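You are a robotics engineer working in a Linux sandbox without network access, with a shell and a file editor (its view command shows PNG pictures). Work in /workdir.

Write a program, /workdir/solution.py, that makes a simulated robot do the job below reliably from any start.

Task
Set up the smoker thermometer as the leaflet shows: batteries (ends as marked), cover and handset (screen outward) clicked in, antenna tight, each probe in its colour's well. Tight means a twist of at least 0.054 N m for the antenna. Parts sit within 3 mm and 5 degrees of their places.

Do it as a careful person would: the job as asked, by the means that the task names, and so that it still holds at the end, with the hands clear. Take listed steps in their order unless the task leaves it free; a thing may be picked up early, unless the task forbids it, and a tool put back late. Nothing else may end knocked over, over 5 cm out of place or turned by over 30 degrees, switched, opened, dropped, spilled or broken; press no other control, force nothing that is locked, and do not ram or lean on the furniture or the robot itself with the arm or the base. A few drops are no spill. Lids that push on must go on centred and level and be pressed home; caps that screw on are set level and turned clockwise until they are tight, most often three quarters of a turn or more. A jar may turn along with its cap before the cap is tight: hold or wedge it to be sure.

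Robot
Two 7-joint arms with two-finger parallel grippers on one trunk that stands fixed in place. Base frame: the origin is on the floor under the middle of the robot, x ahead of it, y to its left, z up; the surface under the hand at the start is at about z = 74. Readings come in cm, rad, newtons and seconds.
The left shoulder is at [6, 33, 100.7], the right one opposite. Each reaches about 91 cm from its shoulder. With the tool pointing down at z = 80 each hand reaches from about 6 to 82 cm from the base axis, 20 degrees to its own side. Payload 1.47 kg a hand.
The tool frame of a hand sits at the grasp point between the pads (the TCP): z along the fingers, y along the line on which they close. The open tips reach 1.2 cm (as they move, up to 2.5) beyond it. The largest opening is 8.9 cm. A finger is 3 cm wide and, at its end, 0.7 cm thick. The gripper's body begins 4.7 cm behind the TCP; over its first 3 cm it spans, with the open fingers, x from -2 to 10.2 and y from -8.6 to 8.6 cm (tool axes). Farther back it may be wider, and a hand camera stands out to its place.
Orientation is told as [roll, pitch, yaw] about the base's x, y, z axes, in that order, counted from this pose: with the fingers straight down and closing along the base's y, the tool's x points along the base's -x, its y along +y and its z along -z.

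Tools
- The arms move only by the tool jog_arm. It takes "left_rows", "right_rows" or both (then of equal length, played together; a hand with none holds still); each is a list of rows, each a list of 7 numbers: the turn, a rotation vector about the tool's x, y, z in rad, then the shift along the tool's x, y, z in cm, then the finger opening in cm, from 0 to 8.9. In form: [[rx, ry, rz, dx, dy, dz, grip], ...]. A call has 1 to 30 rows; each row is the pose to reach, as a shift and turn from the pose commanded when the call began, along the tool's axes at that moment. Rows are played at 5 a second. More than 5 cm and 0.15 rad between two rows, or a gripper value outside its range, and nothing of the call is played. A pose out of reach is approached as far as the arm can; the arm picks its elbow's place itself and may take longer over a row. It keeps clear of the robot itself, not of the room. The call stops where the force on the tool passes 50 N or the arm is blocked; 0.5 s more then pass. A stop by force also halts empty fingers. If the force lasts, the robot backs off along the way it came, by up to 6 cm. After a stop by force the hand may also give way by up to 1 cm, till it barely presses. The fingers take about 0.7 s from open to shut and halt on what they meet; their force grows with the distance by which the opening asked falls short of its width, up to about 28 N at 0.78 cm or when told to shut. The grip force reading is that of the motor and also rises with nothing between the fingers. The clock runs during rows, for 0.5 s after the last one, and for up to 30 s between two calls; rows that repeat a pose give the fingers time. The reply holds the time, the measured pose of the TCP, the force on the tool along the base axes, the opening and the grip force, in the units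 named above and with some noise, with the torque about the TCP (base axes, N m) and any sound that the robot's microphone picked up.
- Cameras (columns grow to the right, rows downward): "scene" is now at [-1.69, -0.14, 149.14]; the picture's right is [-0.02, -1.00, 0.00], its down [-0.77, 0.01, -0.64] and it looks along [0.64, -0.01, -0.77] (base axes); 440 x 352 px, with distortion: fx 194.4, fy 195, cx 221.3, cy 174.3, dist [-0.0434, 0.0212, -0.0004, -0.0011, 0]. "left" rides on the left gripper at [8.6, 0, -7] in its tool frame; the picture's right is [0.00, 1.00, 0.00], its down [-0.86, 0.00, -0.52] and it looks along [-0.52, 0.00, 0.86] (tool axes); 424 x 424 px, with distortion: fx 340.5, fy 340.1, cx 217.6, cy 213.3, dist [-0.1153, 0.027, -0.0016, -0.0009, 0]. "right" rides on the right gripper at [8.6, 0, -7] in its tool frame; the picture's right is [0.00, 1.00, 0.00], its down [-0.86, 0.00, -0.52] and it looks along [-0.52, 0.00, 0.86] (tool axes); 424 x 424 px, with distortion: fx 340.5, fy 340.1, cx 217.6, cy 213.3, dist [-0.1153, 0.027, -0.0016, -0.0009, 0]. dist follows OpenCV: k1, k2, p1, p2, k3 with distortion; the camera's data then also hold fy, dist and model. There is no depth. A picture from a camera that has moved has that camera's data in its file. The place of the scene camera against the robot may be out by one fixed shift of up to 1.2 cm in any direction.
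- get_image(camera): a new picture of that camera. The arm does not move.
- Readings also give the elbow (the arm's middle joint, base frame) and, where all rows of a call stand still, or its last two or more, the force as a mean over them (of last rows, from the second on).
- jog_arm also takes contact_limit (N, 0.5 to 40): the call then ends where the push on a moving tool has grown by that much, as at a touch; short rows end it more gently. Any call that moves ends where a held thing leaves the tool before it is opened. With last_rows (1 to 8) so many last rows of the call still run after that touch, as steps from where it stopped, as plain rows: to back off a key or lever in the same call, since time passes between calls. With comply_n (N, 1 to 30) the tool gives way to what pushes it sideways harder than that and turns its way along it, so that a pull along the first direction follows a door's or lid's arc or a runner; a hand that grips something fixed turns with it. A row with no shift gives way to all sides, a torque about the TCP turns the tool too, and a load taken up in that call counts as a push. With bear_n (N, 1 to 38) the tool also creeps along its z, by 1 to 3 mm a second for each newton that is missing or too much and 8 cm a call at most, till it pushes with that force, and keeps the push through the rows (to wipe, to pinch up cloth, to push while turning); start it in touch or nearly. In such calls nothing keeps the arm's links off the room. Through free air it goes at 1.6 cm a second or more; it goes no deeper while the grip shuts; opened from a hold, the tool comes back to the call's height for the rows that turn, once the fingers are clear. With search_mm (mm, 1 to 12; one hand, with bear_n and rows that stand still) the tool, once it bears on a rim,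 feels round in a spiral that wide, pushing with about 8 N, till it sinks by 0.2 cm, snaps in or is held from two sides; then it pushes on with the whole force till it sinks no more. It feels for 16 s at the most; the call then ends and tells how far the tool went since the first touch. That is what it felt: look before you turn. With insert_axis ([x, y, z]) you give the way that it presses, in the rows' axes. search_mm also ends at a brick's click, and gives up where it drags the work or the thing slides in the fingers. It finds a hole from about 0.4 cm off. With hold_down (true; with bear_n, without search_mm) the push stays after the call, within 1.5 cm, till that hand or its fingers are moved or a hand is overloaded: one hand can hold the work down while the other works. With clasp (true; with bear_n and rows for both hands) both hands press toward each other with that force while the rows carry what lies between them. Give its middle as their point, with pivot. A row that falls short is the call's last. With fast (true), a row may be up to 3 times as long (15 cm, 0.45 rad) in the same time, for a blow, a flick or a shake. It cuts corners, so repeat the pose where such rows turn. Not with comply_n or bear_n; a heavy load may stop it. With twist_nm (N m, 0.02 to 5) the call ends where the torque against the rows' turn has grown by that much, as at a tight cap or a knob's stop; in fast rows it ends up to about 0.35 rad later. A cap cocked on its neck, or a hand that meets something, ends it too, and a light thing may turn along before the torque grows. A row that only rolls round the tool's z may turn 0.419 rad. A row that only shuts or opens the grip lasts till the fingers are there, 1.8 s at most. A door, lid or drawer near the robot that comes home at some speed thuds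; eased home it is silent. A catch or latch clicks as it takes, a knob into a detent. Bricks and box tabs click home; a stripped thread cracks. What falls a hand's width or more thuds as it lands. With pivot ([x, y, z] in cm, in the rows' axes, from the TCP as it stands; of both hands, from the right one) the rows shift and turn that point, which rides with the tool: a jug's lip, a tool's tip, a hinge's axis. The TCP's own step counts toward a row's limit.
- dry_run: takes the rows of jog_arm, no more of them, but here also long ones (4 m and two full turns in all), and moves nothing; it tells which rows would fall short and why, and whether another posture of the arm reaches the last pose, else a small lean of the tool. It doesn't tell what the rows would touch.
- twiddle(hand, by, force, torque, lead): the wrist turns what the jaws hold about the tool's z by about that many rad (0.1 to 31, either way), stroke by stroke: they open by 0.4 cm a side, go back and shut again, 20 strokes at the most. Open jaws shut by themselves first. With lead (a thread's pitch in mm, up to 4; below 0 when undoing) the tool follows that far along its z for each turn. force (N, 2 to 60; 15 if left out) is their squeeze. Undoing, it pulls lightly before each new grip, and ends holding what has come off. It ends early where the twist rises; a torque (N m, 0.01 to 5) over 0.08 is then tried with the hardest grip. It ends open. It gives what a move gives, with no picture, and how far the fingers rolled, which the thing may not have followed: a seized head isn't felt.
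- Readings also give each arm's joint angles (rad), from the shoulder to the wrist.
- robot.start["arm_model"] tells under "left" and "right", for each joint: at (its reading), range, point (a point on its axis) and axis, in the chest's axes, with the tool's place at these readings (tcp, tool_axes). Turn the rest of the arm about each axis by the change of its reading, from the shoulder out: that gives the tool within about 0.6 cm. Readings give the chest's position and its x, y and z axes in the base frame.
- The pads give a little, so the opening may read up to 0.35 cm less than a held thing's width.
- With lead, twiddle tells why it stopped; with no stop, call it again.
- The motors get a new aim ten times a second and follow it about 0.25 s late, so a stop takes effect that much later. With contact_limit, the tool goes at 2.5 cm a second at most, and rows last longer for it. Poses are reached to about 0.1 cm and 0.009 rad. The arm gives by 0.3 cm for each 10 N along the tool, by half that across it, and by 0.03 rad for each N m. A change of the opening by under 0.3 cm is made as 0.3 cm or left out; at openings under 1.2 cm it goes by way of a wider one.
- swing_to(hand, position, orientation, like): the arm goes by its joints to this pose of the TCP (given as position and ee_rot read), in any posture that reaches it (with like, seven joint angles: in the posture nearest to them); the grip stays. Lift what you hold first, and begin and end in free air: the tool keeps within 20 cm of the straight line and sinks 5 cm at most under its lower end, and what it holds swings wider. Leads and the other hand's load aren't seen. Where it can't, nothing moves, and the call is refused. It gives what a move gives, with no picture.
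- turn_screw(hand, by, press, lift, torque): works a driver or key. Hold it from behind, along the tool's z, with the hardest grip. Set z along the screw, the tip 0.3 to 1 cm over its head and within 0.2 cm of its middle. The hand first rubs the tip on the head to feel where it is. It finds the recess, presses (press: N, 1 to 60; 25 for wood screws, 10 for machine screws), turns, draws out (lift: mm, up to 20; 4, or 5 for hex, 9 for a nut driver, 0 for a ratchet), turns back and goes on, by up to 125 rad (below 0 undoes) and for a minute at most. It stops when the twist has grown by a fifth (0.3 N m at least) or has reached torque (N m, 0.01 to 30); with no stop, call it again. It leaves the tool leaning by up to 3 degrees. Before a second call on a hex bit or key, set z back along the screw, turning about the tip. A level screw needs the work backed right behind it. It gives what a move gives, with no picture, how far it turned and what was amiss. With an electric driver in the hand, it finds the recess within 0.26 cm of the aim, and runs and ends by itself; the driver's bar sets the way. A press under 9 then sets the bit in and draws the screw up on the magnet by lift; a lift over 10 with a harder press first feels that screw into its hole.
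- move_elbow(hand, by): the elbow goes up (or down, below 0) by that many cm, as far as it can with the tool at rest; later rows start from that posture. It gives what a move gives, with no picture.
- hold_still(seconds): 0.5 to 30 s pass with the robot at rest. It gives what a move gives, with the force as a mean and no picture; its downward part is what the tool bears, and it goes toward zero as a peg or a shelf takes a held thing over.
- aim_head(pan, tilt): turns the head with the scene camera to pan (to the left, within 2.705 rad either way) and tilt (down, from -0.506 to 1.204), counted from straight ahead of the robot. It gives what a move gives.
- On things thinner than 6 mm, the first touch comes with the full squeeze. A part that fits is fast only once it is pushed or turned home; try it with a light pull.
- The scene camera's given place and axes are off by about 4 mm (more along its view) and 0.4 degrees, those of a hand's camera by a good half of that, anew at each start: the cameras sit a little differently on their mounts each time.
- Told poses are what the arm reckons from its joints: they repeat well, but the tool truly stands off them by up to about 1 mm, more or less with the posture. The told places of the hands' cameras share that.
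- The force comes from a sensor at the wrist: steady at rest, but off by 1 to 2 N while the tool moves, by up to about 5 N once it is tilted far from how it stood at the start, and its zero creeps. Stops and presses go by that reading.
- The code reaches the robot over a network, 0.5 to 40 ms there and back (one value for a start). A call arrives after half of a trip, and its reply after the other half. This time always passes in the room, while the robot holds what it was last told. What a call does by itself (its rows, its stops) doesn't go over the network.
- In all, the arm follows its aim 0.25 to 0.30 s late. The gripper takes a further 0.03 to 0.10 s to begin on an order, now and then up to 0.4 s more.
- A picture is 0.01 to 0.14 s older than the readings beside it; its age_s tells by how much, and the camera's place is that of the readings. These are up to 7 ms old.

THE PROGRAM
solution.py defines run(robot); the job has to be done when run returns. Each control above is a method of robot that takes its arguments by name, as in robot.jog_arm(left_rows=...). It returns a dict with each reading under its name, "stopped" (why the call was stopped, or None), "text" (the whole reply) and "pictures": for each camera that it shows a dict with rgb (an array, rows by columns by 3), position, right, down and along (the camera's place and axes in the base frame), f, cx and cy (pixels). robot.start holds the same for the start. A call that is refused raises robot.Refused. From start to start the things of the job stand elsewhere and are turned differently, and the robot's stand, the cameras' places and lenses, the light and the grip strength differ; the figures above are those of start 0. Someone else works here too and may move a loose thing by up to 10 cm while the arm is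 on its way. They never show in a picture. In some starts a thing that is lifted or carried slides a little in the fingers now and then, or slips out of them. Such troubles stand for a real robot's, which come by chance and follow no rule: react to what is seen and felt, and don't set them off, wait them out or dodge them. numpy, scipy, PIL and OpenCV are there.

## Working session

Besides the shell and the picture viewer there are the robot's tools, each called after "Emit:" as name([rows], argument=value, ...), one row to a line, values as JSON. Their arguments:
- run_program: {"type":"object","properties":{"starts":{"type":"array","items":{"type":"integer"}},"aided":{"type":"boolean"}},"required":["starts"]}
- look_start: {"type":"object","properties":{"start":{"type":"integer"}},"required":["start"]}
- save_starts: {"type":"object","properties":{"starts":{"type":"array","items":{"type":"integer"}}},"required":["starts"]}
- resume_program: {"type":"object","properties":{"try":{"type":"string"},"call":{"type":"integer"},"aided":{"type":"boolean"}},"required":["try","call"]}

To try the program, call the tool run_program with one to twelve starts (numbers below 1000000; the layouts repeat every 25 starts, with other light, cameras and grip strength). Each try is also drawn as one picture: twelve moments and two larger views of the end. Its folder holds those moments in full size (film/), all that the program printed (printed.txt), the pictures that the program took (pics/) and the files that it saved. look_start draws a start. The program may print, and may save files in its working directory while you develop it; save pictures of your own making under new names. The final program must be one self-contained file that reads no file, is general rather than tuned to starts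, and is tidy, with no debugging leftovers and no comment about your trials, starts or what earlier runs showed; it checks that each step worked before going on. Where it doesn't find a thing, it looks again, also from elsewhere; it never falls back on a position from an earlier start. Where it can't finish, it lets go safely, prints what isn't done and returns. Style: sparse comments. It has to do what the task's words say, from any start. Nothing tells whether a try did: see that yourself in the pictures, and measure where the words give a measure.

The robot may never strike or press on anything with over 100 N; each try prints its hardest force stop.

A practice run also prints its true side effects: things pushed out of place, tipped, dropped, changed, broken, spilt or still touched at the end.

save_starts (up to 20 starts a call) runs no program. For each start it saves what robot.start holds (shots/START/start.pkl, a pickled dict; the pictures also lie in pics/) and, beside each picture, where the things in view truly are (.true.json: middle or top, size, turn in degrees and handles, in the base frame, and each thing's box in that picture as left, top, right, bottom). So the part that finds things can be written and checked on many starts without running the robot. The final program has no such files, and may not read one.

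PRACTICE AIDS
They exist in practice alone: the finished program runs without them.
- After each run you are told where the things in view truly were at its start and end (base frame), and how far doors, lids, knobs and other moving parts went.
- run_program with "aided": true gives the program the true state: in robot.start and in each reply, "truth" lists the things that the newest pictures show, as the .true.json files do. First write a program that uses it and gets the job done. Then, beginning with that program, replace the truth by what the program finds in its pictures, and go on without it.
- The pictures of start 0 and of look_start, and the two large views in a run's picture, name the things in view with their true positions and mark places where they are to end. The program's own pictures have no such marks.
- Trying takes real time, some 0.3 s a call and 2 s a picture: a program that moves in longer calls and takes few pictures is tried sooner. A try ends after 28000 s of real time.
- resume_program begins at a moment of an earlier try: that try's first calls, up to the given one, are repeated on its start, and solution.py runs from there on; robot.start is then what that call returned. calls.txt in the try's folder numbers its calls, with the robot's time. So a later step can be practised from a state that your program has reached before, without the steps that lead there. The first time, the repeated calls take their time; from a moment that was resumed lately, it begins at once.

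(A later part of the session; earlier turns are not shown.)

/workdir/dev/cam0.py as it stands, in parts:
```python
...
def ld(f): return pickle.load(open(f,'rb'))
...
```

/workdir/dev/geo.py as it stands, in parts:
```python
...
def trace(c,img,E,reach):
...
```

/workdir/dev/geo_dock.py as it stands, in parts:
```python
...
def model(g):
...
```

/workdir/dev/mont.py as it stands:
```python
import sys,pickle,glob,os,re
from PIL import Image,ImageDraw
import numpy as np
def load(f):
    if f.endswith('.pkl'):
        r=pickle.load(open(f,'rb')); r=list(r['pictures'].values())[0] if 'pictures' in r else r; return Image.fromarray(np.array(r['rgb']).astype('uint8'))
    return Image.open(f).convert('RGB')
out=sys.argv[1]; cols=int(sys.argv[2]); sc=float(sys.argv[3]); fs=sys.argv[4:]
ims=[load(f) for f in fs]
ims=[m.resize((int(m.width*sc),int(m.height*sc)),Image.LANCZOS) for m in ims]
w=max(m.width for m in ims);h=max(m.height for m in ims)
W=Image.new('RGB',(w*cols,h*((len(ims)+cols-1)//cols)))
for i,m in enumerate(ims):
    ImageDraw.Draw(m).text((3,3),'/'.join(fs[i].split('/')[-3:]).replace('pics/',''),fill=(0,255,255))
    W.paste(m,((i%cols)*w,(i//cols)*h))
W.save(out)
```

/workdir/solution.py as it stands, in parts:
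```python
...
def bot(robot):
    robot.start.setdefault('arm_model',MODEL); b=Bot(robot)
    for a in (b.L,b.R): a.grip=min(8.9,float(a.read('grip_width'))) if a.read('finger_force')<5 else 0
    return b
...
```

Emit:
resume_program(try="011_start8", call=110, aided=true)

```text
start 8: the program ran to its end; ended at 216 s after 40 calls; force stops 0; side effects: dock aerial is still touched; picture: runs/019_start8/film.png
truly, at the start (base frame, cm): red probe middle [63.7, -26.0, 81.6], turned -90.0 degrees; yellow probe middle [63.7, -34.0, 81.6], turned -90.0 degrees; green probe middle [63.7, -22.0, 81.6], turned -90.0 degrees; blue probe middle [63.7, -30.0, 81.6], turned -90.0 degrees; battery middle [70.6, 21.5, 75.9], turned 154.0 degrees; battery middle [57.1, 12.0, 76.3], turned 90.0 degrees; battery middle [62.1, 12.0, 76.3], turned -90.0 degrees; battery cover middle [58.2, 22.4, 76.3], turned 83.0 degrees; antenna middle [67.7, 12.0, 79.1], turned -90.0 degrees; handset middle [46.0, -32.2, 75.8], turned 102.0 degrees; thermometer dock middle [59.2, -5.5, 80.4], turned -90.0 degrees; cream prep board middle [59.2, -5.5, 79.2], turned -90.0 degrees
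truly, at the end (base frame, cm): red probe middle [63.7, -26.0, 81.6], turned -90.0 degrees; yellow probe middle [63.7, -34.0, 81.6], turned -90.0 degrees; green probe middle [63.7, -22.0, 81.6], turned -90.0 degrees; blue probe middle [63.7, -30.0, 81.6], turned -90.0 degrees; battery middle [62.1, 12.0, 76.3], turned -90.0 degrees; battery cover middle [59.1, -1.1, 78.4], turned 90.0 degrees; antenna middle [63.2, 4.2, 83.2], turned 93.0 degrees; handset middle [46.0, -32.2, 75.8], turned 102.0 degrees; thermometer dock middle [59.1, -5.6, 80.4], turned -90.0 degrees; cream prep board middle [59.2, -5.5, 79.2], turned -90.0 degrees; thermometer leaflet middle [86.2, -4.3, 87.3], turned -87.0 degrees
(0.6, 0, 0) stop [ 0.67  0.06 10.98] [-0.2  0.2  0.3]
(-0.6, 0, 0) stop [-0.57  0.   10.97] [0.1 0.4 0.5]
(0, 0.6, 0) stop [ 0.05  0.61 10.97] [ 0.3 -0.2  1. ]
(0, -0.6, 0) stop [ 0.03 -0.59 10.96] [ 0.4 -0.3  0.3]
(0.45, 0, 0) stop [ 0.43 -0.03 10.97] [ 0.2 -0.1  0.7]
(-0.45, 0, 0) stop [-0.42  0.   10.97] [0.6 0.2 0.6]
(0, 0.45, 0) stop [ 0.04  0.4  10.97] [ 0.4 -0.1  0.3]
(0, -0.45, 0) stop [-0.03 -0.44 10.98] [-0.4 -0.2  0.8]
(0.3, 0, 0) stop [ 0.35 -0.02 10.97] [ 0.  -0.3  0.4]
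(-0.3, 0, 0) stop [-0.2   0.06 10.83] [0.9 0.1 0.3]
(0, 0.3, 0) stop [ 0.05  0.28 10.98] [0.1 0.  0.8]
(0, -0.3, 0) stop [ 0.03 -0.28 10.97] [0.1 0.  0.6]
(0.15, 0, 0) stop [ 0.1   0.02 10.89] [-0.4  0.1  0.2]
    truth antenna [4.  9.7 8. ] 93.0 0 [ 4.  11.9]
    truth thermometer dock [-0.1 -0.1  5.2] -90.0 0 [ 0.  10.5]
```

Emit:
resume_program(try="011_start8", call=141, aided=true)

```text
start 8: the program ran to its end; ended at 329 s after 40 calls; force stops 0; side effects: dock green is still touched; picture: runs/020_start8/film.png
truly, at the start (base frame, cm): red probe middle [63.7, -26.0, 81.6], turned -90.0 degrees; yellow probe middle [63.7, -34.0, 81.6], turned -90.0 degrees; green probe middle [63.7, -22.0, 81.6], turned -90.0 degrees; blue probe middle [63.7, -30.0, 81.6], turned -90.0 degrees; battery middle [70.6, 21.5, 75.9], turned 154.0 degrees; battery middle [57.1, 12.0, 76.3], turned 90.0 degrees; battery middle [62.1, 12.0, 76.3], turned -90.0 degrees; battery cover middle [58.2, 22.4, 76.3], turned 83.0 degrees; antenna middle [67.7, 12.0, 79.1], turned -90.0 degrees; handset middle [46.0, -32.2, 75.8], turned 102.0 degrees; thermometer dock middle [59.2, -5.5, 80.4], turned -90.0 degrees; cream prep board middle [59.2, -5.5, 79.2], turned -90.0 degrees
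truly, at the end (base frame, cm): red probe middle [63.7, -26.0, 81.6], turned -90.0 degrees; yellow probe middle [63.7, -34.0, 81.6], turned -90.0 degrees; green probe middle [63.4, -13.0, 92.3], turned -89.0 degrees; blue probe middle [63.7, -30.0, 81.6], turned -90.0 degrees; battery middle [61.8, -0.9, 77.1], turned -90.0 degrees; battery middle [59.1, -1.0, 77.1], turned -90.0 degrees; battery middle [62.1, 12.0, 76.3], turned -90.0 degrees; battery cover middle [59.1, -1.0, 78.4], turned 90.0 degrees; antenna middle [63.0, 4.4, 82.0], turned -173.0 degrees; handset middle [45.9, -32.2, 75.8], turned 101.0 degrees; thermometer dock middle [59.1, -5.5, 80.4], turned -90.0 degrees; cream prep board middle [59.2, -5.5, 79.2], turned -90.0 degrees; thermometer leaflet middle [86.2, -4.3, 87.3], turned -87.0 degrees
(0, 0, 0) free [ 0.05  0.05 20.97] [-0.1  0.2  0.2]
(0.15, 0, 0) free [ 0.13  0.06 20.96] [-0.7 -0.1 -0.1]
(0.25, 0, 0) stop [ 0.21  0.06 21.54] [-0.8 -0.1  0.5]
(0.35, 0, 0) free [ 0.32  0.07 20.98] [-0.7 -0.1  0. ]
(-0.15, 0, 0) stop [-0.11  0.07 22.37] [-0.1  0.1  0.6]
(-0.25, 0, 0) stop [-0.2   0.08 22.37] [0.3 0.  0.9]
(-0.35, 0, 0) stop [-0.25  0.08 22.38] [ 0.3 -0.1  0.7]
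(0, 0.15, 0) stop [2.000e-02 2.000e-01 2.237e+01] [0.4 0.  1. ]
(0, 0.25, 0) stop [ 0.03  0.31 22.36] [0.1 0.2 0.6]
(0, 0.35, 0) stop [ 0.03  0.4  22.36] [-0.3  0.   0.6]
(0, -0.15, 0) stop [ 0.11  0.   21.48] [ 0.1  0.  -0.1]
(0, -0.25, 0) stop [ 0.09 -0.1  21.55] [0.  0.9 0.7]
(0, -0.35, 0) stop [ 0.04 -0.26 22.37] [-0.1  0.1  0.8]
    truth green probe [ 4.2 -7.5 17.1] -89.0 1 [11.  23.1]
    truth thermometer dock [-0.1  0.   5.2] -90.0 0 [ 0.  10.5]
```

Emit:
resume_program(try="016_start1", call=30, aided=true)

```text
start 1: the program ran to its end; ended at 106 s after 37 calls; force stops 0; side effects: dock handset is still touched; picture: runs/021_start1/film.png
truly, at the start (base frame, cm): red probe middle [63.7, -26.0, 81.6], turned -90.0 degrees; yellow probe middle [63.7, -34.0, 81.6], turned -90.0 degrees; green probe middle [63.7, -22.0, 81.6], turned -90.0 degrees; blue probe middle [63.7, -30.0, 81.6], turned -90.0 degrees; battery middle [40.6, 5.4, 74.7], turned -72.0 degrees; battery middle [77.9, 27.7, 74.7], turned -42.0 degrees; battery middle [75.1, -5.4, 74.7], turned -92.0 degrees; battery cover middle [51.9, 22.4, 76.3], turned -23.0 degrees; antenna middle [67.7, 12.0, 79.1], turned -90.0 degrees; handset middle [57.0, -34.5, 76.1], turned 95.0 degrees; thermometer dock middle [59.2, -5.5, 80.4], turned -90.0 degrees; cream prep board middle [59.2, -5.5, 79.2], turned -90.0 degrees
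truly, at the end (base frame, cm): red probe middle [63.7, -26.0, 81.6], turned -90.0 degrees; yellow probe middle [63.7, -34.0, 81.6], turned -90.0 degrees; green probe middle [63.7, -22.0, 81.6], turned -90.0 degrees; blue probe middle [63.7, -30.0, 81.6], turned -90.0 degrees; battery middle [40.6, 5.4, 74.7], turned -72.0 degrees; battery cover middle [51.9, 22.4, 76.3], turned -23.0 degrees; antenna middle [67.7, 12.0, 79.1], turned -90.0 degrees; handset middle [56.1, -11.4, 84.0], turned -90.0 degrees; thermometer dock middle [59.2, -5.5, 80.4], turned -90.0 degrees; cream prep board middle [59.2, -5.5, 79.2], turned -90.0 degrees; thermometer leaflet middle [85.1, -13.2, 87.3], turned -93.0 degrees
(0, 0, 0) stop [ 0.02 -0.02 12.32] [0.2 0.4 0.4]
(0.15, 0, 0) stop [ 0.17  0.07 12.25] [0.  0.7 0.4]
(0.3, 0, 0) stop [ 0.28 -0.04 12.44] [-0.6  0.5  0.4]
(-0.15, 0, 0) stop [-0.05 -0.04 12.38] [0.5 0.1 0.3]
(-0.3, 0, 0) stop [-2.900e-01 -1.000e-02  1.254e+01] [-0.3 -0.1  0.9]
(0, 0.15, 0) free [ 0.04  0.15 11.24] [0.1 0.  0.3]
(0, 0.3, 0) stop [ 0.04  0.19 12.23] [-0.2 -0.7 -0.1]
(0, -0.15, 0) stop [ 0.04 -0.16 12.52] [ 0.1 -0.1  1. ]
(0, -0.3, 0) stop [ 0.05 -0.35 12.49] [ 0.4 -0.1  1.1]
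(0, 0, 3) stop [7.000e-02 1.000e-02 1.237e+01] [0.4 0.4 0.9]
(0, 0, -6) stop [ 0.05 -0.06 12.48] [ 0.5 -0.3  1.2]
(0, 0, 0) stop [ 0.03  0.02 12.25] [0.  0.7 0.2]
    truth handset [-3.1 -5.9  8.8] -90.0 0 [ 4.9 12.7]
    truth thermometer dock [0.  0.  5.2] -90.0 0 [ 0.  10.5]
```

```bash
cd /workdir && python3 - <<'EOF'
import json,pickle,numpy as np
for s in range(25):
    th={}
    for c in ['scene','left','right']:
        for t in json.load(open(f'shots/{s}/pics/000_{c}.true.json'))['things']: th.setdefault(t['name'],t)
    d=th.get('thermometer dock') or th.get('cream prep board');l=th.get('thermometer leaflet')
    print(s,d and d['centre'][:2],l and (np.round(np.array(l['centre'][:2])-d['centre'][:2],1).tolist(),l['yaw'],l['size']),end=' | ')
print(set(th))
EOF
python3 dev/mont.py v/a.png 3 1.3 shots/1/pics/000_scene.png shots/12/pics/000_scene.png shots/13/pics/000_scene.png runs/006_start0/l1[0-1].pkl runs/006_start0/r19.pkl
```

```text
0 [59.2, -0.5] None | 1 [59.2, -5.5] None | 2 [64.2, -10.5] None | 3 [64.2, 4.5] None | 4 [59.2, 9.5] None | 5 None None | 6 [64.2, -0.5] None | 7 None None | 8 [59.2, -5.5] None | 9 [59.2, -0.5] None | 10 [59.2, -5.5] None | 11 [59.2, 4.5] None | 12 None None | 13 [59.2, 4.5] None | 14 None None | 15 [59.2, -0.5] None | 16 None None | 17 [59.2, -5.5] None | 18 [59.2, 9.5] None | 19 [64.2, -0.5] None | 20 [64.2, 9.5] None | 21 None None | 22 [59.2, -10.5] None | 23 [59.2, -5.5] None | 24 [59.2, 9.5] None | {'thermometer dock', 'yellow probe', 'battery', 'blue probe', 'battery cover', 'antenna', 'red probe', 'handset'}
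```

View /workdir/v/a.png

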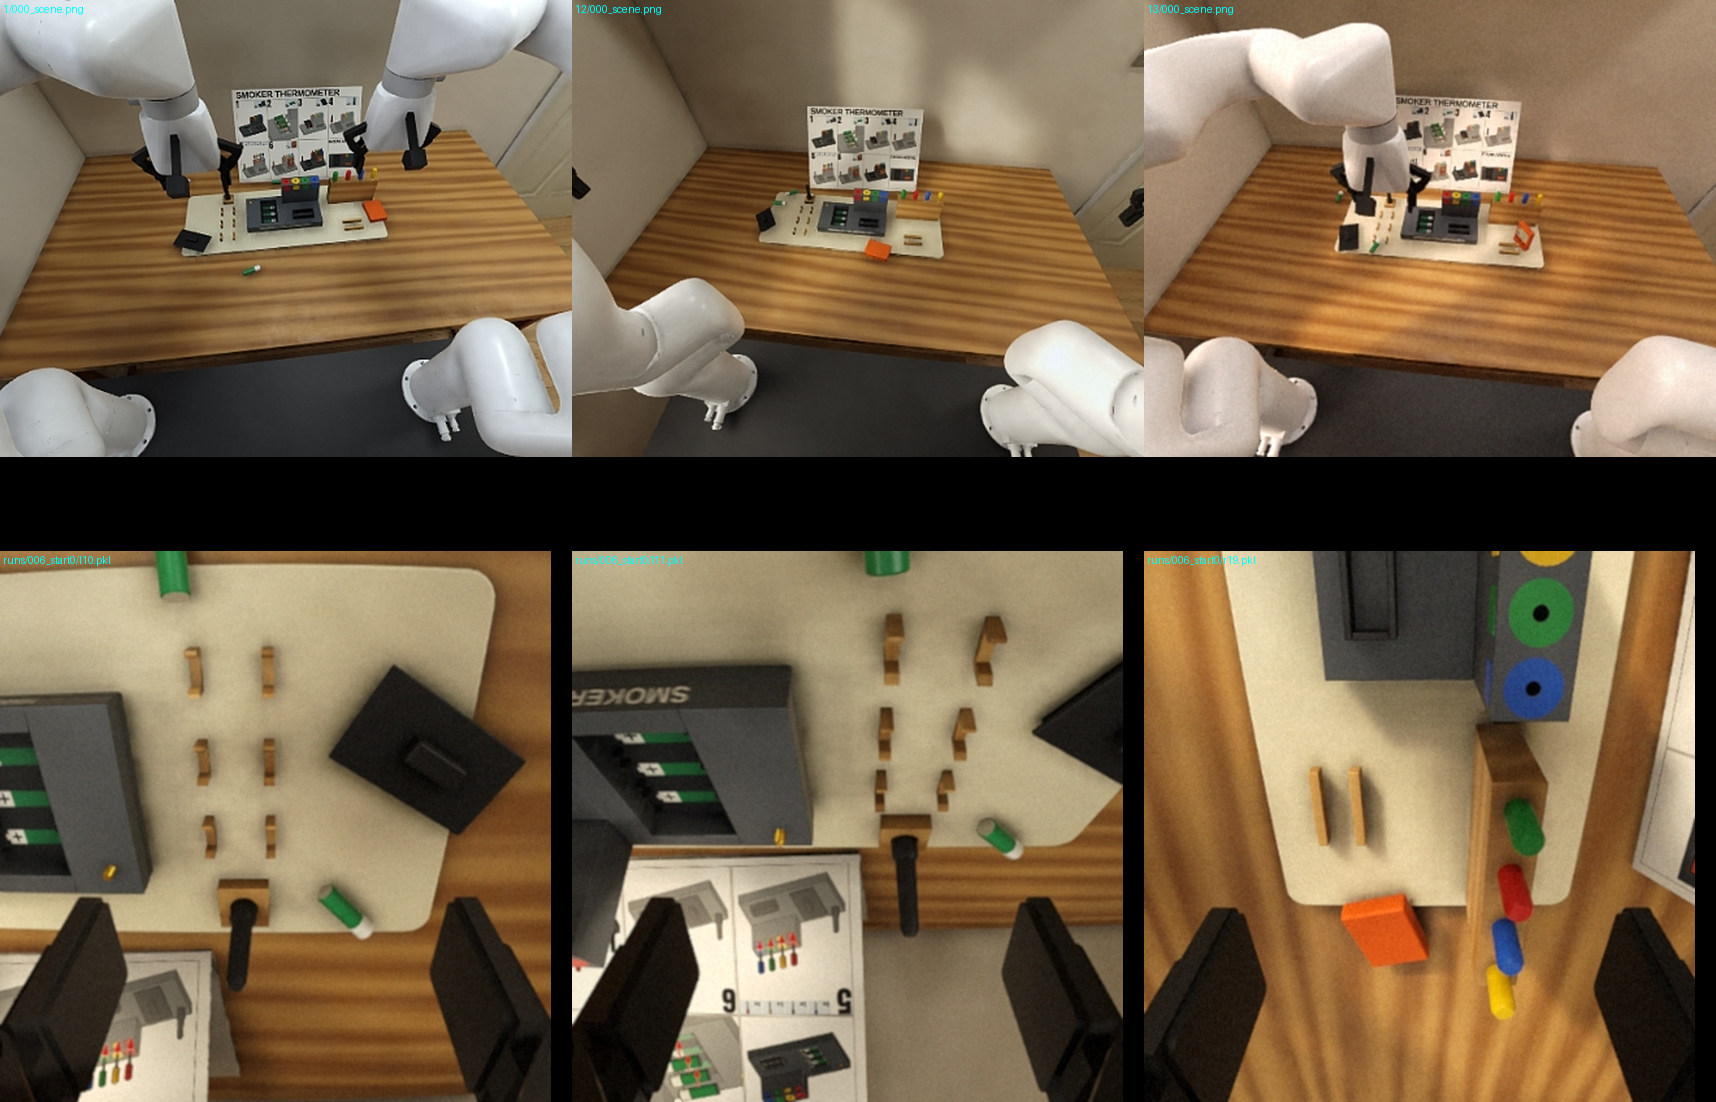

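```bash
cd /workdir && head -16 runs/016_start1/printed.txt | cut -c1-170; grep -ho "thermometer leaflet middle[^;]*" -r runs/*/printed.txt | head -2; python3 - <<'EOF'
import sys; sys.path.insert(0,'dev')
from cam0 import *
c=ld('runs/005_start0/'+sorted(__import__('os').listdir('runs/005_start0'))[0]) if 0 else ld('runs/006_start0/l11.pkl')
print([t for t in c['truth'] if 'leaflet' in t['name']])
print({k:v for k,v in c.items() if k not in('rgb','truth','T','TL','TR')})
d=ld('shots/13/start.pkl');print(d.keys())
import json
print([t for t in json.load(open('shots/13/pics/000_scene.true.json'))['things'] if t['name']=='handset'])
EOF
```

```text
[0.438 0.007 0.082 2.421 1.265 0.7   1.079] [ 7.23630822e-01  7.77703767e-01  0.00000000e+00  9.59333780e-01
  1.96007415e-04  1.40425327e+00 -2.41803801e+00] 0.01472809836511307
[42.   1.3 89.2] [41.9 14.  86.3] [ 0.   -0.71 -0.7 ]
[43.4 -1.9 91. ] [49.1  9.6 88.9] [-0.07 -0.7  -0.71]
[44.6 -4.7 92.3] [54.7  3.6 92.4] [-0.13 -0.67 -0.73]
[45.8 -6.9 93.3] [57.8 -3.1 96.5] [-0.19 -0.62 -0.76]
[46.9 -8.6 93.9] [ 58.2  -9.6 100.3] [-0.22 -0.56 -0.8 ]
[48.1 -9.9 94.3] [ 56.3 -14.8 103.1] [-0.23 -0.48 -0.85]
[ 49.4 -10.8  94.5] [ 52.9 -18.1 104.7] [-0.22 -0.39 -0.89]
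[ 50.9 -11.3  94.5] [ 49.3 -19.1 104.9] [-0.2  -0.3  -0.93]
[ 52.6 -11.6  94.6] [ 46.3 -17.9 104.1] [-0.15 -0.2  -0.97]
[ 54.4 -11.6  94.8] [ 44.8 -15.1 103. ] [-0.08 -0.1  -0.99]
[ 56.2 -11.3  95.2] [ 45.2 -11.3 102.2] [ 0. -0. -1.]
go left [42.   1.3 97.2] err 0.00 dt 1.2 miss [-0.02 -0.03  0.  ] [0. 0. 0.] [ 0.5  -0.16  0.    2.38  1.05  0.8   1.34] [-0.08 -0.    0.08 -0.    0.01  0.01 -0.01]
up ok
a it found no way there; nothing moved
[{'name': 'thermometer leaflet', 'centre': [84.7, -6.4, 87.3], 'size': [42.0, 19.3, 26.5], 'yaw': -87.0, 'tilt': 0, 'foot_top_z': [74.0, 100.5]}]
{'position': array([41.22, 13.46, 89.79]), 'right': array([-6.0e-04,  1.0e+00,  6.2e-03]), 'down': array([ 0.4785, -0.0051,  0.8781]), 'along': array([ 0.8781,  0.0034, -0.4785]), 'f': 340.5, 'cx': 217.6, 'cy': 213.3, 'fy': 340.1, 'dist': array([-0.1153,  0.027 , -0.0016, -0.0009,  0.    ]), 'model': 'radial', 'age_s': 0.093, 'width': 8.88, 'side': 'left', 'wL': 8.88, 'wR': 8.88}
dict_keys(['stopped', 'text', 'time_s', 'left_position', 'left_ee_rot', 'left_force', 'left_torque', 'left_grip_width', 'left_finger_force', 'left_joint angles', 'left_elbow', 'right_position', 'right_ee_rot', 'right_force', 'right_torque', 'right_grip_width', 'right_finger_force', 'right_joint angles', 'right_elbow', 'chest position', 'chest axes', 'head pan, tilt', 'pictures', 'arm_model'])
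[{'name': 'handset', 'centre': [55.0, -20.3, 79.1], 'size': [5.6, 1.8, 7.8], 'yaw': -147.0, 'tilt': 0, 'foot_top_z': [75.2, 83.0], 'box': [284, 170, 301, 193]}]
```

```bash
mkdir -p /workdir/src && cd /workdir/src && cat > a_geometry.py <<'EOF'
"""Sets up the smoker thermometer: batteries, cover, antenna, probes, handset.

Lengths are in cm. Poses are 4x4 matrices. The dock's and the board's frames have their origin on
the board's top under the dock's middle, x toward the well tower and y toward the battery bay.
"""
from itertools import product

import cv2
import numpy as np
from scipy.spatial.transform import Rotation

X, Y, Z = np.eye(3)
DOWN = np.diag([-1.0, 1.0, -1.0])
DEG = np.pi / 180
TABLE_Z = 74.0


class Trouble(Exception):
    """A step did not work."""


# ---------------------------------------------------------------- geometry

def unit(v):
    return v / (np.linalg.norm(v, axis=-1, keepdims=True) + 1e-12)


def rot(v):
    return cv2.Rodrigues(np.asarray(v, float))[0]


def rotvec(R):
    return Rotation.from_matrix(R[:3, :3]).as_rotvec()


def pose(R=np.eye(3), p=(0, 0, 0)):
    T = np.eye(4)
    T[:3, :3], T[:3, 3] = R, p
    return T


def shift(p):
    return pose(p=p)


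def turn(v):
    return pose(rot(v))


def inv(T):
    return pose(T[:3, :3].T, -T[:3, :3].T @ T[:3, 3])


def apply(T, P):
    return np.asarray(P, float) @ T[:3, :3].T + T[:3, 3]


def frame(x, z, p):
    """The pose at p with exactly this x axis and a z axis as near to z as can be."""
    x = unit(np.asarray(x, float))
    y = unit(np.cross(z, x))
    return pose(np.c_[x, y, np.cross(x, y)], p)


def pointing_down(yaw, pitch=0.0, roll=0.0):
    return rot(yaw * Z) @ rot(pitch * Y) @ rot(roll * X) @ DOWN


def heading(T):
    return np.arctan2(T[1, 0], T[0, 0])


def angle_between(A, B):
    return np.arccos(np.clip((np.trace(A[:3, :3].T @ B[:3, :3]) - 1) / 2, -1, 1))


def boxes(*spans):
    """Boxes from (x0, x1, y0, y1, z0, z1); each is held as three axes, a middle and half sizes."""
    S = np.array(spans, float).reshape(-1, 3, 2)
    axes = np.broadcast_to(np.eye(3), (len(S), 3, 3))
    return np.concatenate([axes, S.mean(2)[:, None], abs(np.diff(S))[:, None, :, 0] / 2], 1)


def moved(T, B):
    out = B.copy()
    out[:, :4] = B[:, :4] @ T[:3, :3].T
    out[:, 3] += T[:3, 3]
    return out


def grown(B, margin):
    out = B.copy()
    out[:, 4] += margin
    return out


def corners(B):
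    signs = np.array(list(product((-1, 1), repeat=3)))
    return B[:, None, 3] + (signs * B[:, None, 4]) @ B[:, :3]


def gap(A, B, far=4.0):
    """A lower bound on the distance between two sets of boxes, below 0 where they overlap."""
    d = B[None, :, 3] - A[:, None, 3]
    reach_a, reach_b = (abs(S[:, :3] * S[:, 4, :, None]).sum(1) for S in (A, B))
    i, j = np.nonzero((abs(d) - reach_a[:, None] - reach_b[None]).max(2) < far)
    if not len(i):
        return far
    a, b = A[i], B[j]
    crossed = unit(np.cross(a[:, :3, None], b[:, None, :3]).reshape(-1, 9, 3) + 1e-6 * Z)
    axes = np.concatenate([a[:, :3], b[:, :3], crossed], 1)
    apart = abs(axes @ d[i, j][:, :, None])
    for s in (a, b):
        apart -= abs(axes @ s[:, :3].transpose(0, 2, 1)) @ s[:, 4, :, None]
    return min(far, apart.max(1).min())


def ray_hits(origins, directions, B):
    """How far each ray runs till it enters each box and till it leaves it."""
    o = np.einsum('bij,nbj->nbi', B[:, :3], np.atleast_2d(origins)[:, None] - B[:, 3])
    d = np.einsum('bij,nj->nbi', B[:, :3], np.atleast_2d(directions))
    d = np.where(abs(d) < 1e-9, 1e-9, d)
    a, b = (-B[:, 4] - o) / d, (B[:, 4] - o) / d
    return np.minimum(a, b).max(2), np.maximum(a, b).min(2)


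def hidden(P, eye, B):
    P = np.atleast_2d(P)
    enter, leave = ray_hits(P, unit(eye - P), B)
    way = np.linalg.norm(eye - P, axis=1)[:, None]
    return ((leave > np.maximum(enter, 0) + 0.08) & (enter < way)).any(1)
EOF
cat > c_arm.py <<'EOF'


# ---------------------------------------------------------------- arms

class Chain:
    """Kinematics of one arm."""

    def __init__(self, model, chest):
        self.rest = np.array(model['at'])
        self.low, self.high = np.array(model['range']).T + [[0.02], [-0.02]]
        self.points = apply(chest, model['point'])
        self.axes = unit(np.array(model['axis']) @ chest[:3, :3].T)
        axes = Rotation.from_matrix(np.array(model['tool_axes']).T).as_matrix()
        self.tool = chest @ pose(axes, model['tcp'])
        shoulder, elbow, wrist = self.points[[0, 3, 5]]
        self.shoulder = shoulder
        self.length = np.linalg.norm(elbow - shoulder) + np.linalg.norm(wrist - elbow)
        offset = apply(inv(self.tool), wrist)
        self.wrist_back, self.wrist_out = -offset[2], np.hypot(*offset[:2])

    def forward(self, q):
        R, p = np.eye(3), np.zeros(3)
        axes, points = np.empty((2, 7, 3))
        for i in range(7):
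            axes[i], points[i] = R @ self.axes[i], R @ self.points[i] + p
            R = R @ rot(self.axes[i] * (q[i] - self.rest[i]))
            p = points[i] - R @ self.points[i]
        T = pose(R, p) @ self.tool
        return T, np.vstack([np.cross(axes, T[:3, 3] - points).T, 20 * axes.T]), points

    def inverse(self, q, goal, steps=25):
        for _ in range(steps):
            T, J, _ = self.forward(q)
            miss = np.r_[goal[:3, 3] - T[:3, 3], 20 * rotvec(goal @ inv(T))]
            if np.linalg.norm(miss) < 0.02:
                break
            dq = J.T @ np.linalg.solve(J @ J.T + 0.5 * np.eye(6), miss)
            q = np.clip(q + dq * min(1, 0.5 / abs(dq).max()), self.low, self.high)
        return q, np.linalg.norm(miss)

    def slack(self, T):
        """How much farther the arm could stretch with the tool at T."""
        d = apply(inv(T), self.shoulder)
        return self.length - np.hypot(np.hypot(*d[:2]) - self.wrist_out, d[2] + self.wrist_back)

    def guess(self, T):
        d = T[:3, 3] - 20 * T[:3, 2] - self.shoulder
        bearing = np.arctan2(d[1], d[0])
        x = rot(np.cross(T[:3, 2], -Z)) @ T[:3, 0]
        roll = (np.arctan2(x[1], x[0]) - bearing + np.pi) % (2 * np.pi) - np.pi
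        return np.array([bearing * np.sign(self.axes[0, 2]), 0.3, 0, 1.5, 0, 1.2, roll])

    def posture(self, T):
        """Joint angles for T with the elbow up, or None."""
        if self.slack(T) < 0.8:
            return None
        seed = self.guess(T)
        for roll in (seed[6], -seed[6] if abs(seed[6]) > 2 else 0):
            q = self.inverse(np.r_[seed[:6], np.clip(roll, -2.7, 2.7)], T)[0]
            for _ in range(4):
                idle = np.linalg.svd(self.forward(q)[1])[2][-1]
                if abs(idle[2]) > 0.15 and abs(q[2]) > 0.02:
                    q = self.inverse(q - idle * np.clip(q[2] / idle[2], -0.4, 0.4), T)[0]
            q, miss = self.inverse(q, T)
            if miss < 0.1:
                return q
        return None

    def links(self, q):
        """Boxes round the forearm and the wrist."""
        points = self.forward(q)[2]
        out = []
        for a, b in ((points[3], points[5]), (points[5], points[6])):
            span = boxes((-4, np.linalg.norm(b - a) + 4, -5, 5, -5, 5))
            out.append(moved(frame(b - a, Z + 0.01 * X, a), span))
        return np.vstack(out)


class Arm:
    def __init__(self, bot, side):
        self.bot, self.side = bot, side
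        start = bot.last
        chest = pose(np.array(start['chest axes']).T, start['chest position'])
        self.chain = Chain(start['arm_model'][side], chest)
        self.aim = self.pose
        self.grip = OPEN
        self.load = boxes()
        self.lens = inv(self.pose) @ camera_pose(start['pictures'][side])
        self.mount = np.zeros(6)
        self.gains = np.ones(3)
        self.home = pose(pointing_down(-np.sign(self.chain.shoulder[1]) * 90 * DEG),
                         self.chain.shoulder + [26, 0.35 * self.chain.shoulder[1], 6])

    def read(self, name):
        return np.array(self.bot.last[f'{self.side}_{name}'], float)

    @property
    def pose(self):
        roll, pitch, yaw = self.read('ee_rot')
        return pose(pointing_down(yaw, pitch, roll), self.read('position'))

    @property
    def width(self):
        return float(self.read('grip_width'))

    @property
    def joints(self):
        return self.read('joint angles')

    @property
    def camera(self):
        """The camera's pose in the tool's frame."""
        return self.lens @ pose(rot(self.mount[3:]), self.mount[:3])

    def solids(self, T):
        return moved(T, np.vstack([gripper(self.width), self.load]))

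    def play(self, poses, **options):
        """Runs through the poses; tells whether it got to the end."""
        for k in range(0, len(poses), 30):
            batch, origin = poses[k:k + 30], self.aim
            rows = [[*rotvec(T), *T[:3, 3], self.grip] for T in inv(origin) @ np.array(batch)]
            reply = self.bot.call('jog_arm', **{f'{self.side}_rows': np.array(rows).tolist()}, **options)
            self.aim = batch[-1]
            if reply['stopped']:
                way, now = self.aim[:3, 3] - origin[:3, 3], self.pose
                if 'contact_limit' in options and angle_between(origin, self.aim) < 0.01:
                    along = unit(way) * (unit(way) @ (now[:3, 3] - origin[:3, 3]))
                    self.aim = shift(along) @ origin
                else:
                    self.aim = now
                return False
        return True

    def line(self, goal, step=2.5, rest=0, **options):
        start = self.aim
        way, spin = goal[:3, 3] - start[:3, 3], rotvec(goal @ inv(start))
        n = int(max(1, np.ceil(np.linalg.norm(way) / step), np.ceil(np.linalg.norm(spin) / 0.12)))
        poses = [pose(rot(spin * u) @ start[:3, :3], start[:3, 3] + way * u) for u in np.arange(1, n + 1) / n]
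        return self.play(poses + [goal] * rest, **options)

    def step(self, way, **options):
        return self.line(shift(way) @ self.aim, **options)

    def touch(self, way, force=2.5, step=0.2):
        """Moves along the way till it meets something; tells whether it did."""
        return not self.step(way, step=step, contact_limit=force)

    def set_grip(self, width):
        if width != self.grip:
            self.grip = width
            self.play([self.aim])

    def press(self, force, depth, until_click=False):
        """Pushes down, yielding sideways, by no more than depth; tells whether it clicked."""
        start, zero = self.aim, self.read('force')
        outward = unit((start[:3, 3] - self.chain.shoulder) * [1, 1, 0])
        offset, clicked = np.zeros(3), False
        for _ in range(14):
            felt = self.read('force') - zero
            if felt[2] > force - 1 or start[2, 3] - self.pose[2, 3] > depth or (clicked and until_click):
                break
            more = min(force - felt[2] + 0.5, 6 if felt[2] > 1.5 else 4)
            offset += [0.03 * felt[0], 0.03 * felt[1], -0.07 * more]
            # The arm's give carries the tool outward under load.
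            lean = 0.026 * (max(felt[2], 0) + (more if felt[2] > 1.5 else more / 2))
            self.play([shift(offset - lean * outward) @ start] * 3)
            clicked |= self.bot.heard_click()
        self.line(pose(start[:3, :3], self.pose[:3, 3]), rest=1)
        return clicked or self.bot.heard_click()

    def joint_path(self, q0, q1):
        n = int(max(2, np.ceil(abs(q1 - q0)[:6].max() / 0.05), np.ceil(abs(q1 - q0)[6] / 0.1)))
        return q0 + (q1 - q0) * np.linspace(0, 1, n + 1)[:, None]

    def clearance(self, qs, obstacles):
        return min(gap(np.vstack([self.solids(self.chain.forward(q)[0]), self.chain.links(q)]), obstacles)
                   for q in qs)

    def swing(self, goal, q):
        turned = Rotation.from_matrix(goal[:3, :3] @ DOWN).as_euler('xyz')
        try:
            reply = self.bot.call('swing_to', hand=self.side, position=goal[:3, 3].tolist(),
                                  orientation=turned.tolist(), like=q.tolist())
        except self.bot.robot.Refused:
            return False
        self.aim = self.pose if reply['stopped'] else goal
        return not reply['stopped']

    def follow(self, qs):
        """Traces the tool's way along a joint path with rows."""
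        for q in qs[1:]:
            goal = self.chain.forward(q)[0]
            if angle_between(self.aim, goal) > 0.9 or q is qs[-1]:
                self.line(goal, step=4)

    def above(self, T, rise, level):
        """T raised, drawn in as far as the reach needs, and with the tool upright if level."""
        R = T[:3, :3]
        if level:
            tilt = np.cross(R[:, 2], -Z)
            R = rot(unit(tilt) * np.arccos(np.clip(-R[2, 2], -1, 1))) @ R
        out = pose(R, T[:3, 3] + rise * Z)
        inward = unit((self.chain.shoulder - T[:3, 3]) * [1, 1, 0])
        for _ in range(30):
            if self.chain.slack(out) > 1.5:
                break
            out = shift(inward) @ out
        return out

    def travel(self, goal):
        """Goes to the goal through free air."""
        self.bot.make_room(self)
        obstacles = self.bot.obstacles(self)
        q_goal = self.chain.posture(goal)
        if q_goal is None:
            raise Trouble('a pose is out of reach')
        routes = [(0, 0, False), (0, 5, False), (5, 0, False), (5, 5, False), (11, 11, False),
                  (4, 4, True), (11, 11, True), (20, 20, True)]
        for leave, arrive, level in routes:
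            stops = [self.above(T, rise, level) for T, rise in ((self.aim, leave), (goal, arrive)) if rise]
            qs = [self.joints] + [self.chain.posture(T) for T in stops] + [q_goal]
            if leave and not level:
                qs[1] = self.chain.inverse(self.joints, stops[0])[0]
            if any(q is None for q in qs):
                continue
            need = min(2.0, self.clearance([qs[0], qs[-1]], obstacles) - 0.3)
            if any(self.clearance(self.joint_path(a, b), obstacles) < need for a, b in zip(qs, qs[1:])):
                continue
            if all(self.swing(T, q) for T, q in zip(stops + [goal], qs[1:])):
                return
        raise Trouble('found no free way for the arm')

    def picture(self):
        data = self.bot.robot.get_image(camera=self.side)['pictures'][self.side]
        return View(data, self)
EOF
python3 - <<'EOF'
import re
s=open('/workdir/src/c_arm.py').read()
a=s.index('    def follow(');b=s.index('    def above(')
open('/workdir/src/c_arm.py','w').write(s[:a]+s[b:])
EOF
cat > b_models.py <<'EOF'


# ---------------------------------------------------------------- shapes

OPEN = 8.9


def tip_reach(width):
    """How far the fingertips stand beyond the TCP."""
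    return np.sqrt(5.5 ** 2 - (width / 2 - 0.9) ** 2) - 3.0


def gripper(wide, narrow=None):
    """Boxes round the gripper while its opening goes from wide to narrow."""
    narrow = wide if narrow is None else narrow
    tip, back = tip_reach(narrow), tip_reach(wide)
    spans = [(-2, 3.2, -5.3, 5.3, -7.7, -4.7), (-3.8, 3.8, -5.3, 5.3, -15, -7.7), (-4.3, 4.3, -4.3, 4.3, -22, -15),
             (7.5, 11.4, -1.6, 1.6, -9.8, -6.1), (3.2, 9, -1.2, 1.2, -12.5, -8), (-5.7, -3.2, -1.8, 1.8, -11.7, -7.8)]
    for s in (-1, 1):
        inner, outer = s * narrow / 2, s * wide / 2
        spans += [(-1.55, 1.55, inner, outer + s * 0.7, back - 0.8, tip),
                  (-1.55, 1.55, inner, outer + s * 1.3, back - 4.3, tip - 0.8),
                  (-1, 1, inner, outer + s * 3, back - 6, tip - 4.3),
                  (-0.8, 0.8, inner, s * (5.5 + 0.4 * wide), -8, -3.3)]
    return boxes(*spans)


BOARD_THICKNESS = 1.2
DECK, TOWER_TOP = 2.8, 10.5
SLOTS, BAY_Y, BAY_FLOOR = (2.7, -2.7, 0.0), 4.5, 1.2
WELLS = {colour: np.array([4.3, -1.45 - 2.9 * i, TOWER_TOP])
         for i, colour in enumerate(('red', 'yellow', 'green', 'blue'))}
STUD = np.array([4.0, 9.8, DECK])
POCKET = np.array([-3.0, -5.85, DECK])

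DOCK_BASE = boxes((-6, 6, -11.5, 1.9, 0, DECK), (-6, 6, 7.15, 11.5, 0, DECK), (-6, -4.6, 1.9, 7.15, 0, DECK),
                  (4.6, 6, 1.9, 7.15, 0, DECK), (-6, 6, 1.9, 7.15, 0, BAY_FLOOR))
DOCK_TOP = boxes((2.58, 6, -11.5, -0.05, DECK, TOWER_TOP), (-4.38, -1.65, -9.1, -2.6, DECK, 4.33),
                 (3.75, 4.25, 9.55, 10.05, DECK, 3.7))
FLOORS = boxes((-12, 12, -31, 31, -BOARD_THICKNESS, 0), (-150, 150, -150, 150, -20, -BOARD_THICKNESS))
FIXTURES = boxes((3.1, 5.9, -30.2, -14.9, 0, 9.15), (6.7, 10.3, 15.7, 19.3, 0, 1.3),
                 (-5.5, -4.7, -24, -18, 0, 1), (-8.3, -7.5, -24, -18, 0, 1),
                 *[(x - 1.1, x + 1.1, y - 0.22, y + 0.22, 0, 1.3) for x in (-7.1, -2.1, 2.9) for y in (15.6, 19.4)])

# The leaflet's frame lies under its ridge; its printed side faces -x.
LEAFLET_FACE = frame([0, -1, 0], [-26.5, 0, 9.65], [-4.825, 0, 13.25])
LEAFLET = np.vstack([moved(LEAFLET_FACE, boxes((-21, 21, -14.1, 14.1, -6, 0))), boxes((0, 9.65, -21, 21, 0, 26.5))])
EOF
cat > ../dev/collect.py <<'EOF'

import pickle
def camera_pose(d): return pose(Rotation.from_matrix(np.c_[d['right'],d['down'],d['along']]).as_matrix(),d['position'])
class Bot:
    def __init__(s,robot):
        s.robot=robot;s.last=robot.start;s.L=Arm(s,'left');s.R=Arm(s,'right');s.B=None;s.log=[]
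    def call(s,name,**k):
        s.last=getattr(s.robot,name)(**k)
        if s.last['stopped']: print(name,s.last['stopped'])
        return s.last
    def make_room(s,arm):
        o=s.R if arm is s.L else s.L
        if arm.aim is not None and not getattr(s,'busy',0) and np.linalg.norm(o.aim-o.home)>.1:
            s.busy=1;o.travel(o.home);s.busy=0
    def obstacles(s,arm):
        if s.B is None: return boxes((0,150,-100,100,0,90))
        return moved(s.B,np.vstack([FLOORS,DOCK_BASE,DOCK_TOP,FIXTURES,boxes((3.5,5.5,-30,-15,0,12.6),(7.5,9.5,16.5,18.5,0,8),(-12,12,-36,36,0,3),(-8,0,-20,-12,0,8)),moved(shift([24,0,-1.2]),LEAFLET)]))
    def snap(s,arm,name):
        r=s.robot.get_image(camera=arm.side);c=r['pictures'][arm.side];c.update(side=arm.side,width=arm.width,lens=arm.lens,truth=r.get('truth'),name=name);s.log.append(c);return c
    def look(s,arm,target,dist,yaw,pitch,name):
        for dy,dp in[(0,0),(15,0),(-15,0),(0,10),(0,-10),(30,0),(-30,0),(0,20),(0,-20),(60,0),(-60,0),(90,0),(-90,0)]:
            R=pointing_down((yaw+dy)*DEG,(pitch+dp)*DEG);T=pose(R,np.array(target)-R@arm.lens[:3,2]*dist-R@arm.lens[:3,3])
            if arm.chain.posture(T) is not None and gap(arm.solids(T),s.obstacles(arm))>1:
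                try: arm.travel(T)
                except Trouble as e: print(name,e);continue
                return s.snap(arm,name)
        print('no view',name)
def run(robot):
    b=Bot(robot);L,R=b.L,b.R
    c=b.look(L,[61,4,76],48,170,20,'s0');th={t['name']:t for t in c['truth']}
    D=np.array(th['thermometer dock']['centre']);D[2]=75.2;b.B=shift(D)
    b.look(L,D+[0,2,3],26,90,0,'c0');b.look(L,D+[0,2,3],26,-90,0,'c1');b.look(L,D+[0,2,3],26,-10,0,'c2')
    b.look(L,D+[0,24,0],38,180,15,'left')
    b.look(L,D+[12,8,0],34,180,25,'back')
    seen={}
    for c in b.log:
        for t in c['truth']: seen[t['name'],tuple(t['centre'])]=t
    def hover(arm,t,name,yaw,h,w):
        arm.set_grip(w)
        for dy in(0,180):
            T=pose(pointing_down((yaw+dy)*DEG),np.array(t['centre'])+[0,0,h])
            if arm.chain.posture(T) is not None and gap(arm.solids(T),b.obstacles(arm))>.5:
                try: arm.travel(T)
                except Trouble as e: print(name,e);continue
                return b.snap(arm,name)
        b.look(arm,t['centre'],22,0,-10,name)
    for i,t in enumerate(t for t in seen.values() if t['name']=='battery'): hover(L,t,'b%d'%i,t['yaw'],9,3)
    for t in seen.values():
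        if t['name']=='battery cover': hover(L,t,'cover',t['yaw']-90,10,4)
        if t['name']=='antenna': hover(L,t,'antenna',-90,10,4)
    R.set_grip(OPEN)
    b.look(R,D+[0,-3,3],26,90,0,'c3');b.look(R,D+[0,-3,3],26,-90,0,'c4');b.look(R,D+[0,-3,3],26,10,0,'c5')
    c=b.look(R,D+[-3,-22,0],38,180,15,'right')
    for t in c['truth']:
        if t['name']=='handset': hover(R,t,'handset',t['yaw']-90,12,7.5)
    R.set_grip(4)
    b.look(R,D+[4.5,-22.5,11],20,0,0,'rack')
    pickle.dump(b.log,open('log.pkl','wb'))
EOF
cd /workdir && cat src/a_geometry.py src/b_models.py src/c_arm.py dev/collect.py > solution.py && python3 - <<'EOF'
import pickle,time,numpy as np
exec(open('/workdir/solution.py').read())
class R:
    start=pickle.load(open('/workdir/shots/1/start.pkl','rb'))
b=Bot(R)
for a in(b.L,b.R):
    print(a.chain.length,a.chain.wrist_back,a.chain.wrist_out,np.round(a.lens,3))
    t=time.time();n=0
    for yaw in range(0,360,45):
        T=pose(pointing_down(yaw*DEG,.3),[60,0,85]);q=a.chain.posture(T);print(yaw,None if q is None else np.round(q,2),np.round(a.chain.guess(T)[[0,6]],2))
    print(time.time()-t,a.chain.posture(a.home))
b.B=shift([60,0,75.2]);t=time.time();O=b.obstacles(a)
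for i in range(100): g=gap(a.solids(T),O)
print(g,(time.time()-t)/100)
EOF
```

```text
64.89078536151874 24.681334646946667 7.593223176012107 [[ 1.000e-03 -8.550e-01 -5.180e-01  8.534e+00]
 [ 1.000e+00  2.000e-03  0.000e+00 -3.600e-02]
 [ 1.000e-03 -5.180e-01  8.550e-01 -7.063e+00]
 [ 0.000e+00  0.000e+00  0.000e+00  1.000e+00]]
0 [ 0.49  0.98  0.    0.87  0.14  1.55 -2.67] [ 0.5  -2.64]
45 [ 0.45  0.76 -0.    1.29  0.3   1.21 -2.03] [ 0.46 -1.9 ]
90 [ 0.48  0.58 -0.    1.64  0.37  0.82 -1.33] [ 0.46 -1.11]
135 [ 0.54  0.5  -0.    1.82  0.14  0.54 -0.36] [ 0.52 -0.26]
180 [ 0.59  0.52  0.    1.77 -0.28  0.62  0.8 ] [0.6 0.6]
225 [ 0.64  0.64  0.    1.51 -0.36  0.97  1.63] [0.64 1.43]
270 [ 0.64  0.84  0.    1.13 -0.25  1.36  2.28] [0.62 2.2 ]
315 [ 0.57  1.05  0.    0.74 -0.06  1.64  2.93] [0.57 2.92]
0.033341407775878906 [-4.17909750e-01 -6.66102523e-01  4.19105636e-04  2.33392367e+00
  2.92969895e-04  1.47373747e+00  1.15260360e+00]
64.88081244376593 24.6786789011702 7.606617263111557 [[ 3.000e-03 -8.550e-01 -5.180e-01  8.664e+00]
 [ 1.000e+00  3.000e-03  0.000e+00 -0.000e+00]
 [ 1.000e-03 -5.180e-01  8.550e-01 -7.063e+00]
 [ 0.000e+00  0.000e+00  0.000e+00  1.000e+00]]
0 [ 0.49  0.98  0.    0.88  0.14  1.55 -2.67] [0.5  2.64]
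45 [ 0.57  1.05  0.    0.75 -0.06  1.64  2.93] [ 0.57 -2.92]
90 [ 0.63  0.84  0.    1.13 -0.25  1.36  2.28] [ 0.62 -2.2 ]
135 [ 0.64  0.64  0.    1.52 -0.36  0.97  1.63] [ 0.64 -1.43]
180 [ 0.58  0.51  0.    1.77 -0.29  0.62  0.8 ] [ 0.6 -0.6]
225 [ 0.53  0.5  -0.    1.82  0.14  0.54 -0.36] [0.52 0.26]
270 [ 0.48  0.58 -0.    1.64  0.37  0.82 -1.33] [0.46 1.11]
315 [ 0.45  0.75  0.    1.29  0.3   1.21 -2.03] [0.46 1.9 ]
0.17608094215393066 [-4.18355098e-01 -6.66100447e-01 -5.55926359e-05  2.33377115e+00
 -1.12928413e-04  1.47387999e+00  1.15280603e+00]
1.8420953100595305 0.0001408243179321289
```

```bash
cd /workdir && python3 - <<'EOF'
p='/workdir/src/c_arm.py';s=open(p).read()
s=s.replace("""        return np.array([bearing * np.sign(self.axes[0, 2]), 0.3, 0, 1.5, 0, 1.2, roll])""","""        sense = np.sign(self.axes[0, 2])
        return np.array([bearing * sense, 0.3, 0, 1.5, 0, 1.2, -roll * sense])""")
open(p,'w').write(s)
p='/workdir/dev/collect.py';s=open(p).read()
s=s.replace("c.update(side=arm.side,","c.update(T=arm.pose,aim=arm.aim,q=arm.joints,side=arm.side,")
open(p,'w').write(s)
EOF
cat src/a_geometry.py src/b_models.py src/c_arm.py dev/collect.py > solution.py
```

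```text
(no output)
```

Emit:
run_program(starts=[100,102], aided=true)

```text
start 100: the program ran to its end; ended at 69 s after 43 calls; force stops 0; side effects: none; picture: runs/022_start100/film.png
truly, at the start (base frame, cm): battery middle [40.4, 23.8, 74.7], turned -90.0 degrees; battery middle [46.3, 14.4, 75.6], turned -172.0 degrees; battery middle [68.5, 24.1, 75.9], turned 41.0 degrees; battery cover middle [56.9, 28.0, 76.3], turned 148.0 degrees; antenna middle [67.7, 17.0, 79.1], turned -90.0 degrees; handset middle [55.6, -34.1, 75.7], turned 15.0 degrees
truly, at the end (base frame, cm): red probe middle [63.7, -21.0, 81.6], turned -90.0 degrees; yellow probe middle [63.7, -29.0, 81.6], turned -90.0 degrees; green probe middle [63.7, -17.0, 81.6], turned -90.0 degrees; blue probe middle [63.7, -25.0, 81.6], turned -90.0 degrees; battery middle [40.4, 23.8, 74.7], turned -90.0 degrees; battery middle [46.3, 14.4, 75.6], turned -172.0 degrees; battery middle [68.5, 24.1, 75.9], turned 41.0 degrees; battery cover middle [56.9, 28.0, 76.3], turned 148.0 degrees; antenna middle [67.7, 17.0, 79.1], turned -90.0 degrees; handset middle [55.6, -34.1, 75.7], turned 15.0 degrees; thermometer dock middle [59.2, -0.5, 80.4], turned -90.0 degrees; cream prep board middle [59.2, -0.5, 79.2], turned -90.0 degrees; thermometer leaflet middle [84.7, -6.4, 87.3], turned -87.0 degrees

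start 102: the program ran to its end; ended at 81 s after 42 calls; force stops 0; side effects: none; picture: runs/022_start102/film.png
truly, at the start (base frame, cm): red probe middle [68.7, -31.0, 81.6], turned -90.0 degrees; yellow probe middle [68.7, -39.0, 81.6], turned -90.0 degrees; green probe middle [68.7, -27.0, 81.6], turned -90.0 degrees; blue probe middle [68.7, -35.0, 81.6], turned -90.0 degrees; battery middle [51.1, 4.6, 75.5], turned -3.0 degrees; battery middle [55.5, 15.0, 75.9], turned -105.0 degrees; battery middle [75.4, 14.1, 75.9], turned 82.0 degrees; battery cover middle [66.2, 16.0, 76.3], turned -90.0 degrees; antenna middle [72.7, 7.0, 79.1], turned -90.0 degrees; handset middle [62.5, -36.5, 76.1], turned -71.0 degrees
truly, at the end (base frame, cm): red probe middle [68.7, -31.0, 81.6], turned -90.0 degrees; yellow probe middle [68.7, -39.0, 81.6], turned -90.0 degrees; green probe middle [68.7, -27.0, 81.6], turned -90.0 degrees; blue probe middle [68.7, -35.0, 81.6], turned -90.0 degrees; battery middle [51.1, 4.6, 75.5], turned -3.0 degrees; battery middle [55.5, 15.0, 75.9], turned -105.0 degrees; battery middle [75.4, 14.1, 75.9], turned 82.0 degrees; battery cover middle [66.2, 16.0, 76.3], turned -90.0 degrees; antenna middle [72.7, 7.0, 79.1], turned -90.0 degrees; handset middle [62.5, -36.5, 76.1], turned -71.0 degrees; thermometer dock middle [64.2, -10.5, 80.4], turned -90.0 degrees; cream prep board middle [64.2, -10.5, 79.2], turned -90.0 degrees; thermometer leaflet middle [90.7, -5.5, 87.3], turned -95.0 degrees
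```

```bash
cd /workdir; ls runs | tail -3
```

```text
021_start1
022_start100
022_start102
```

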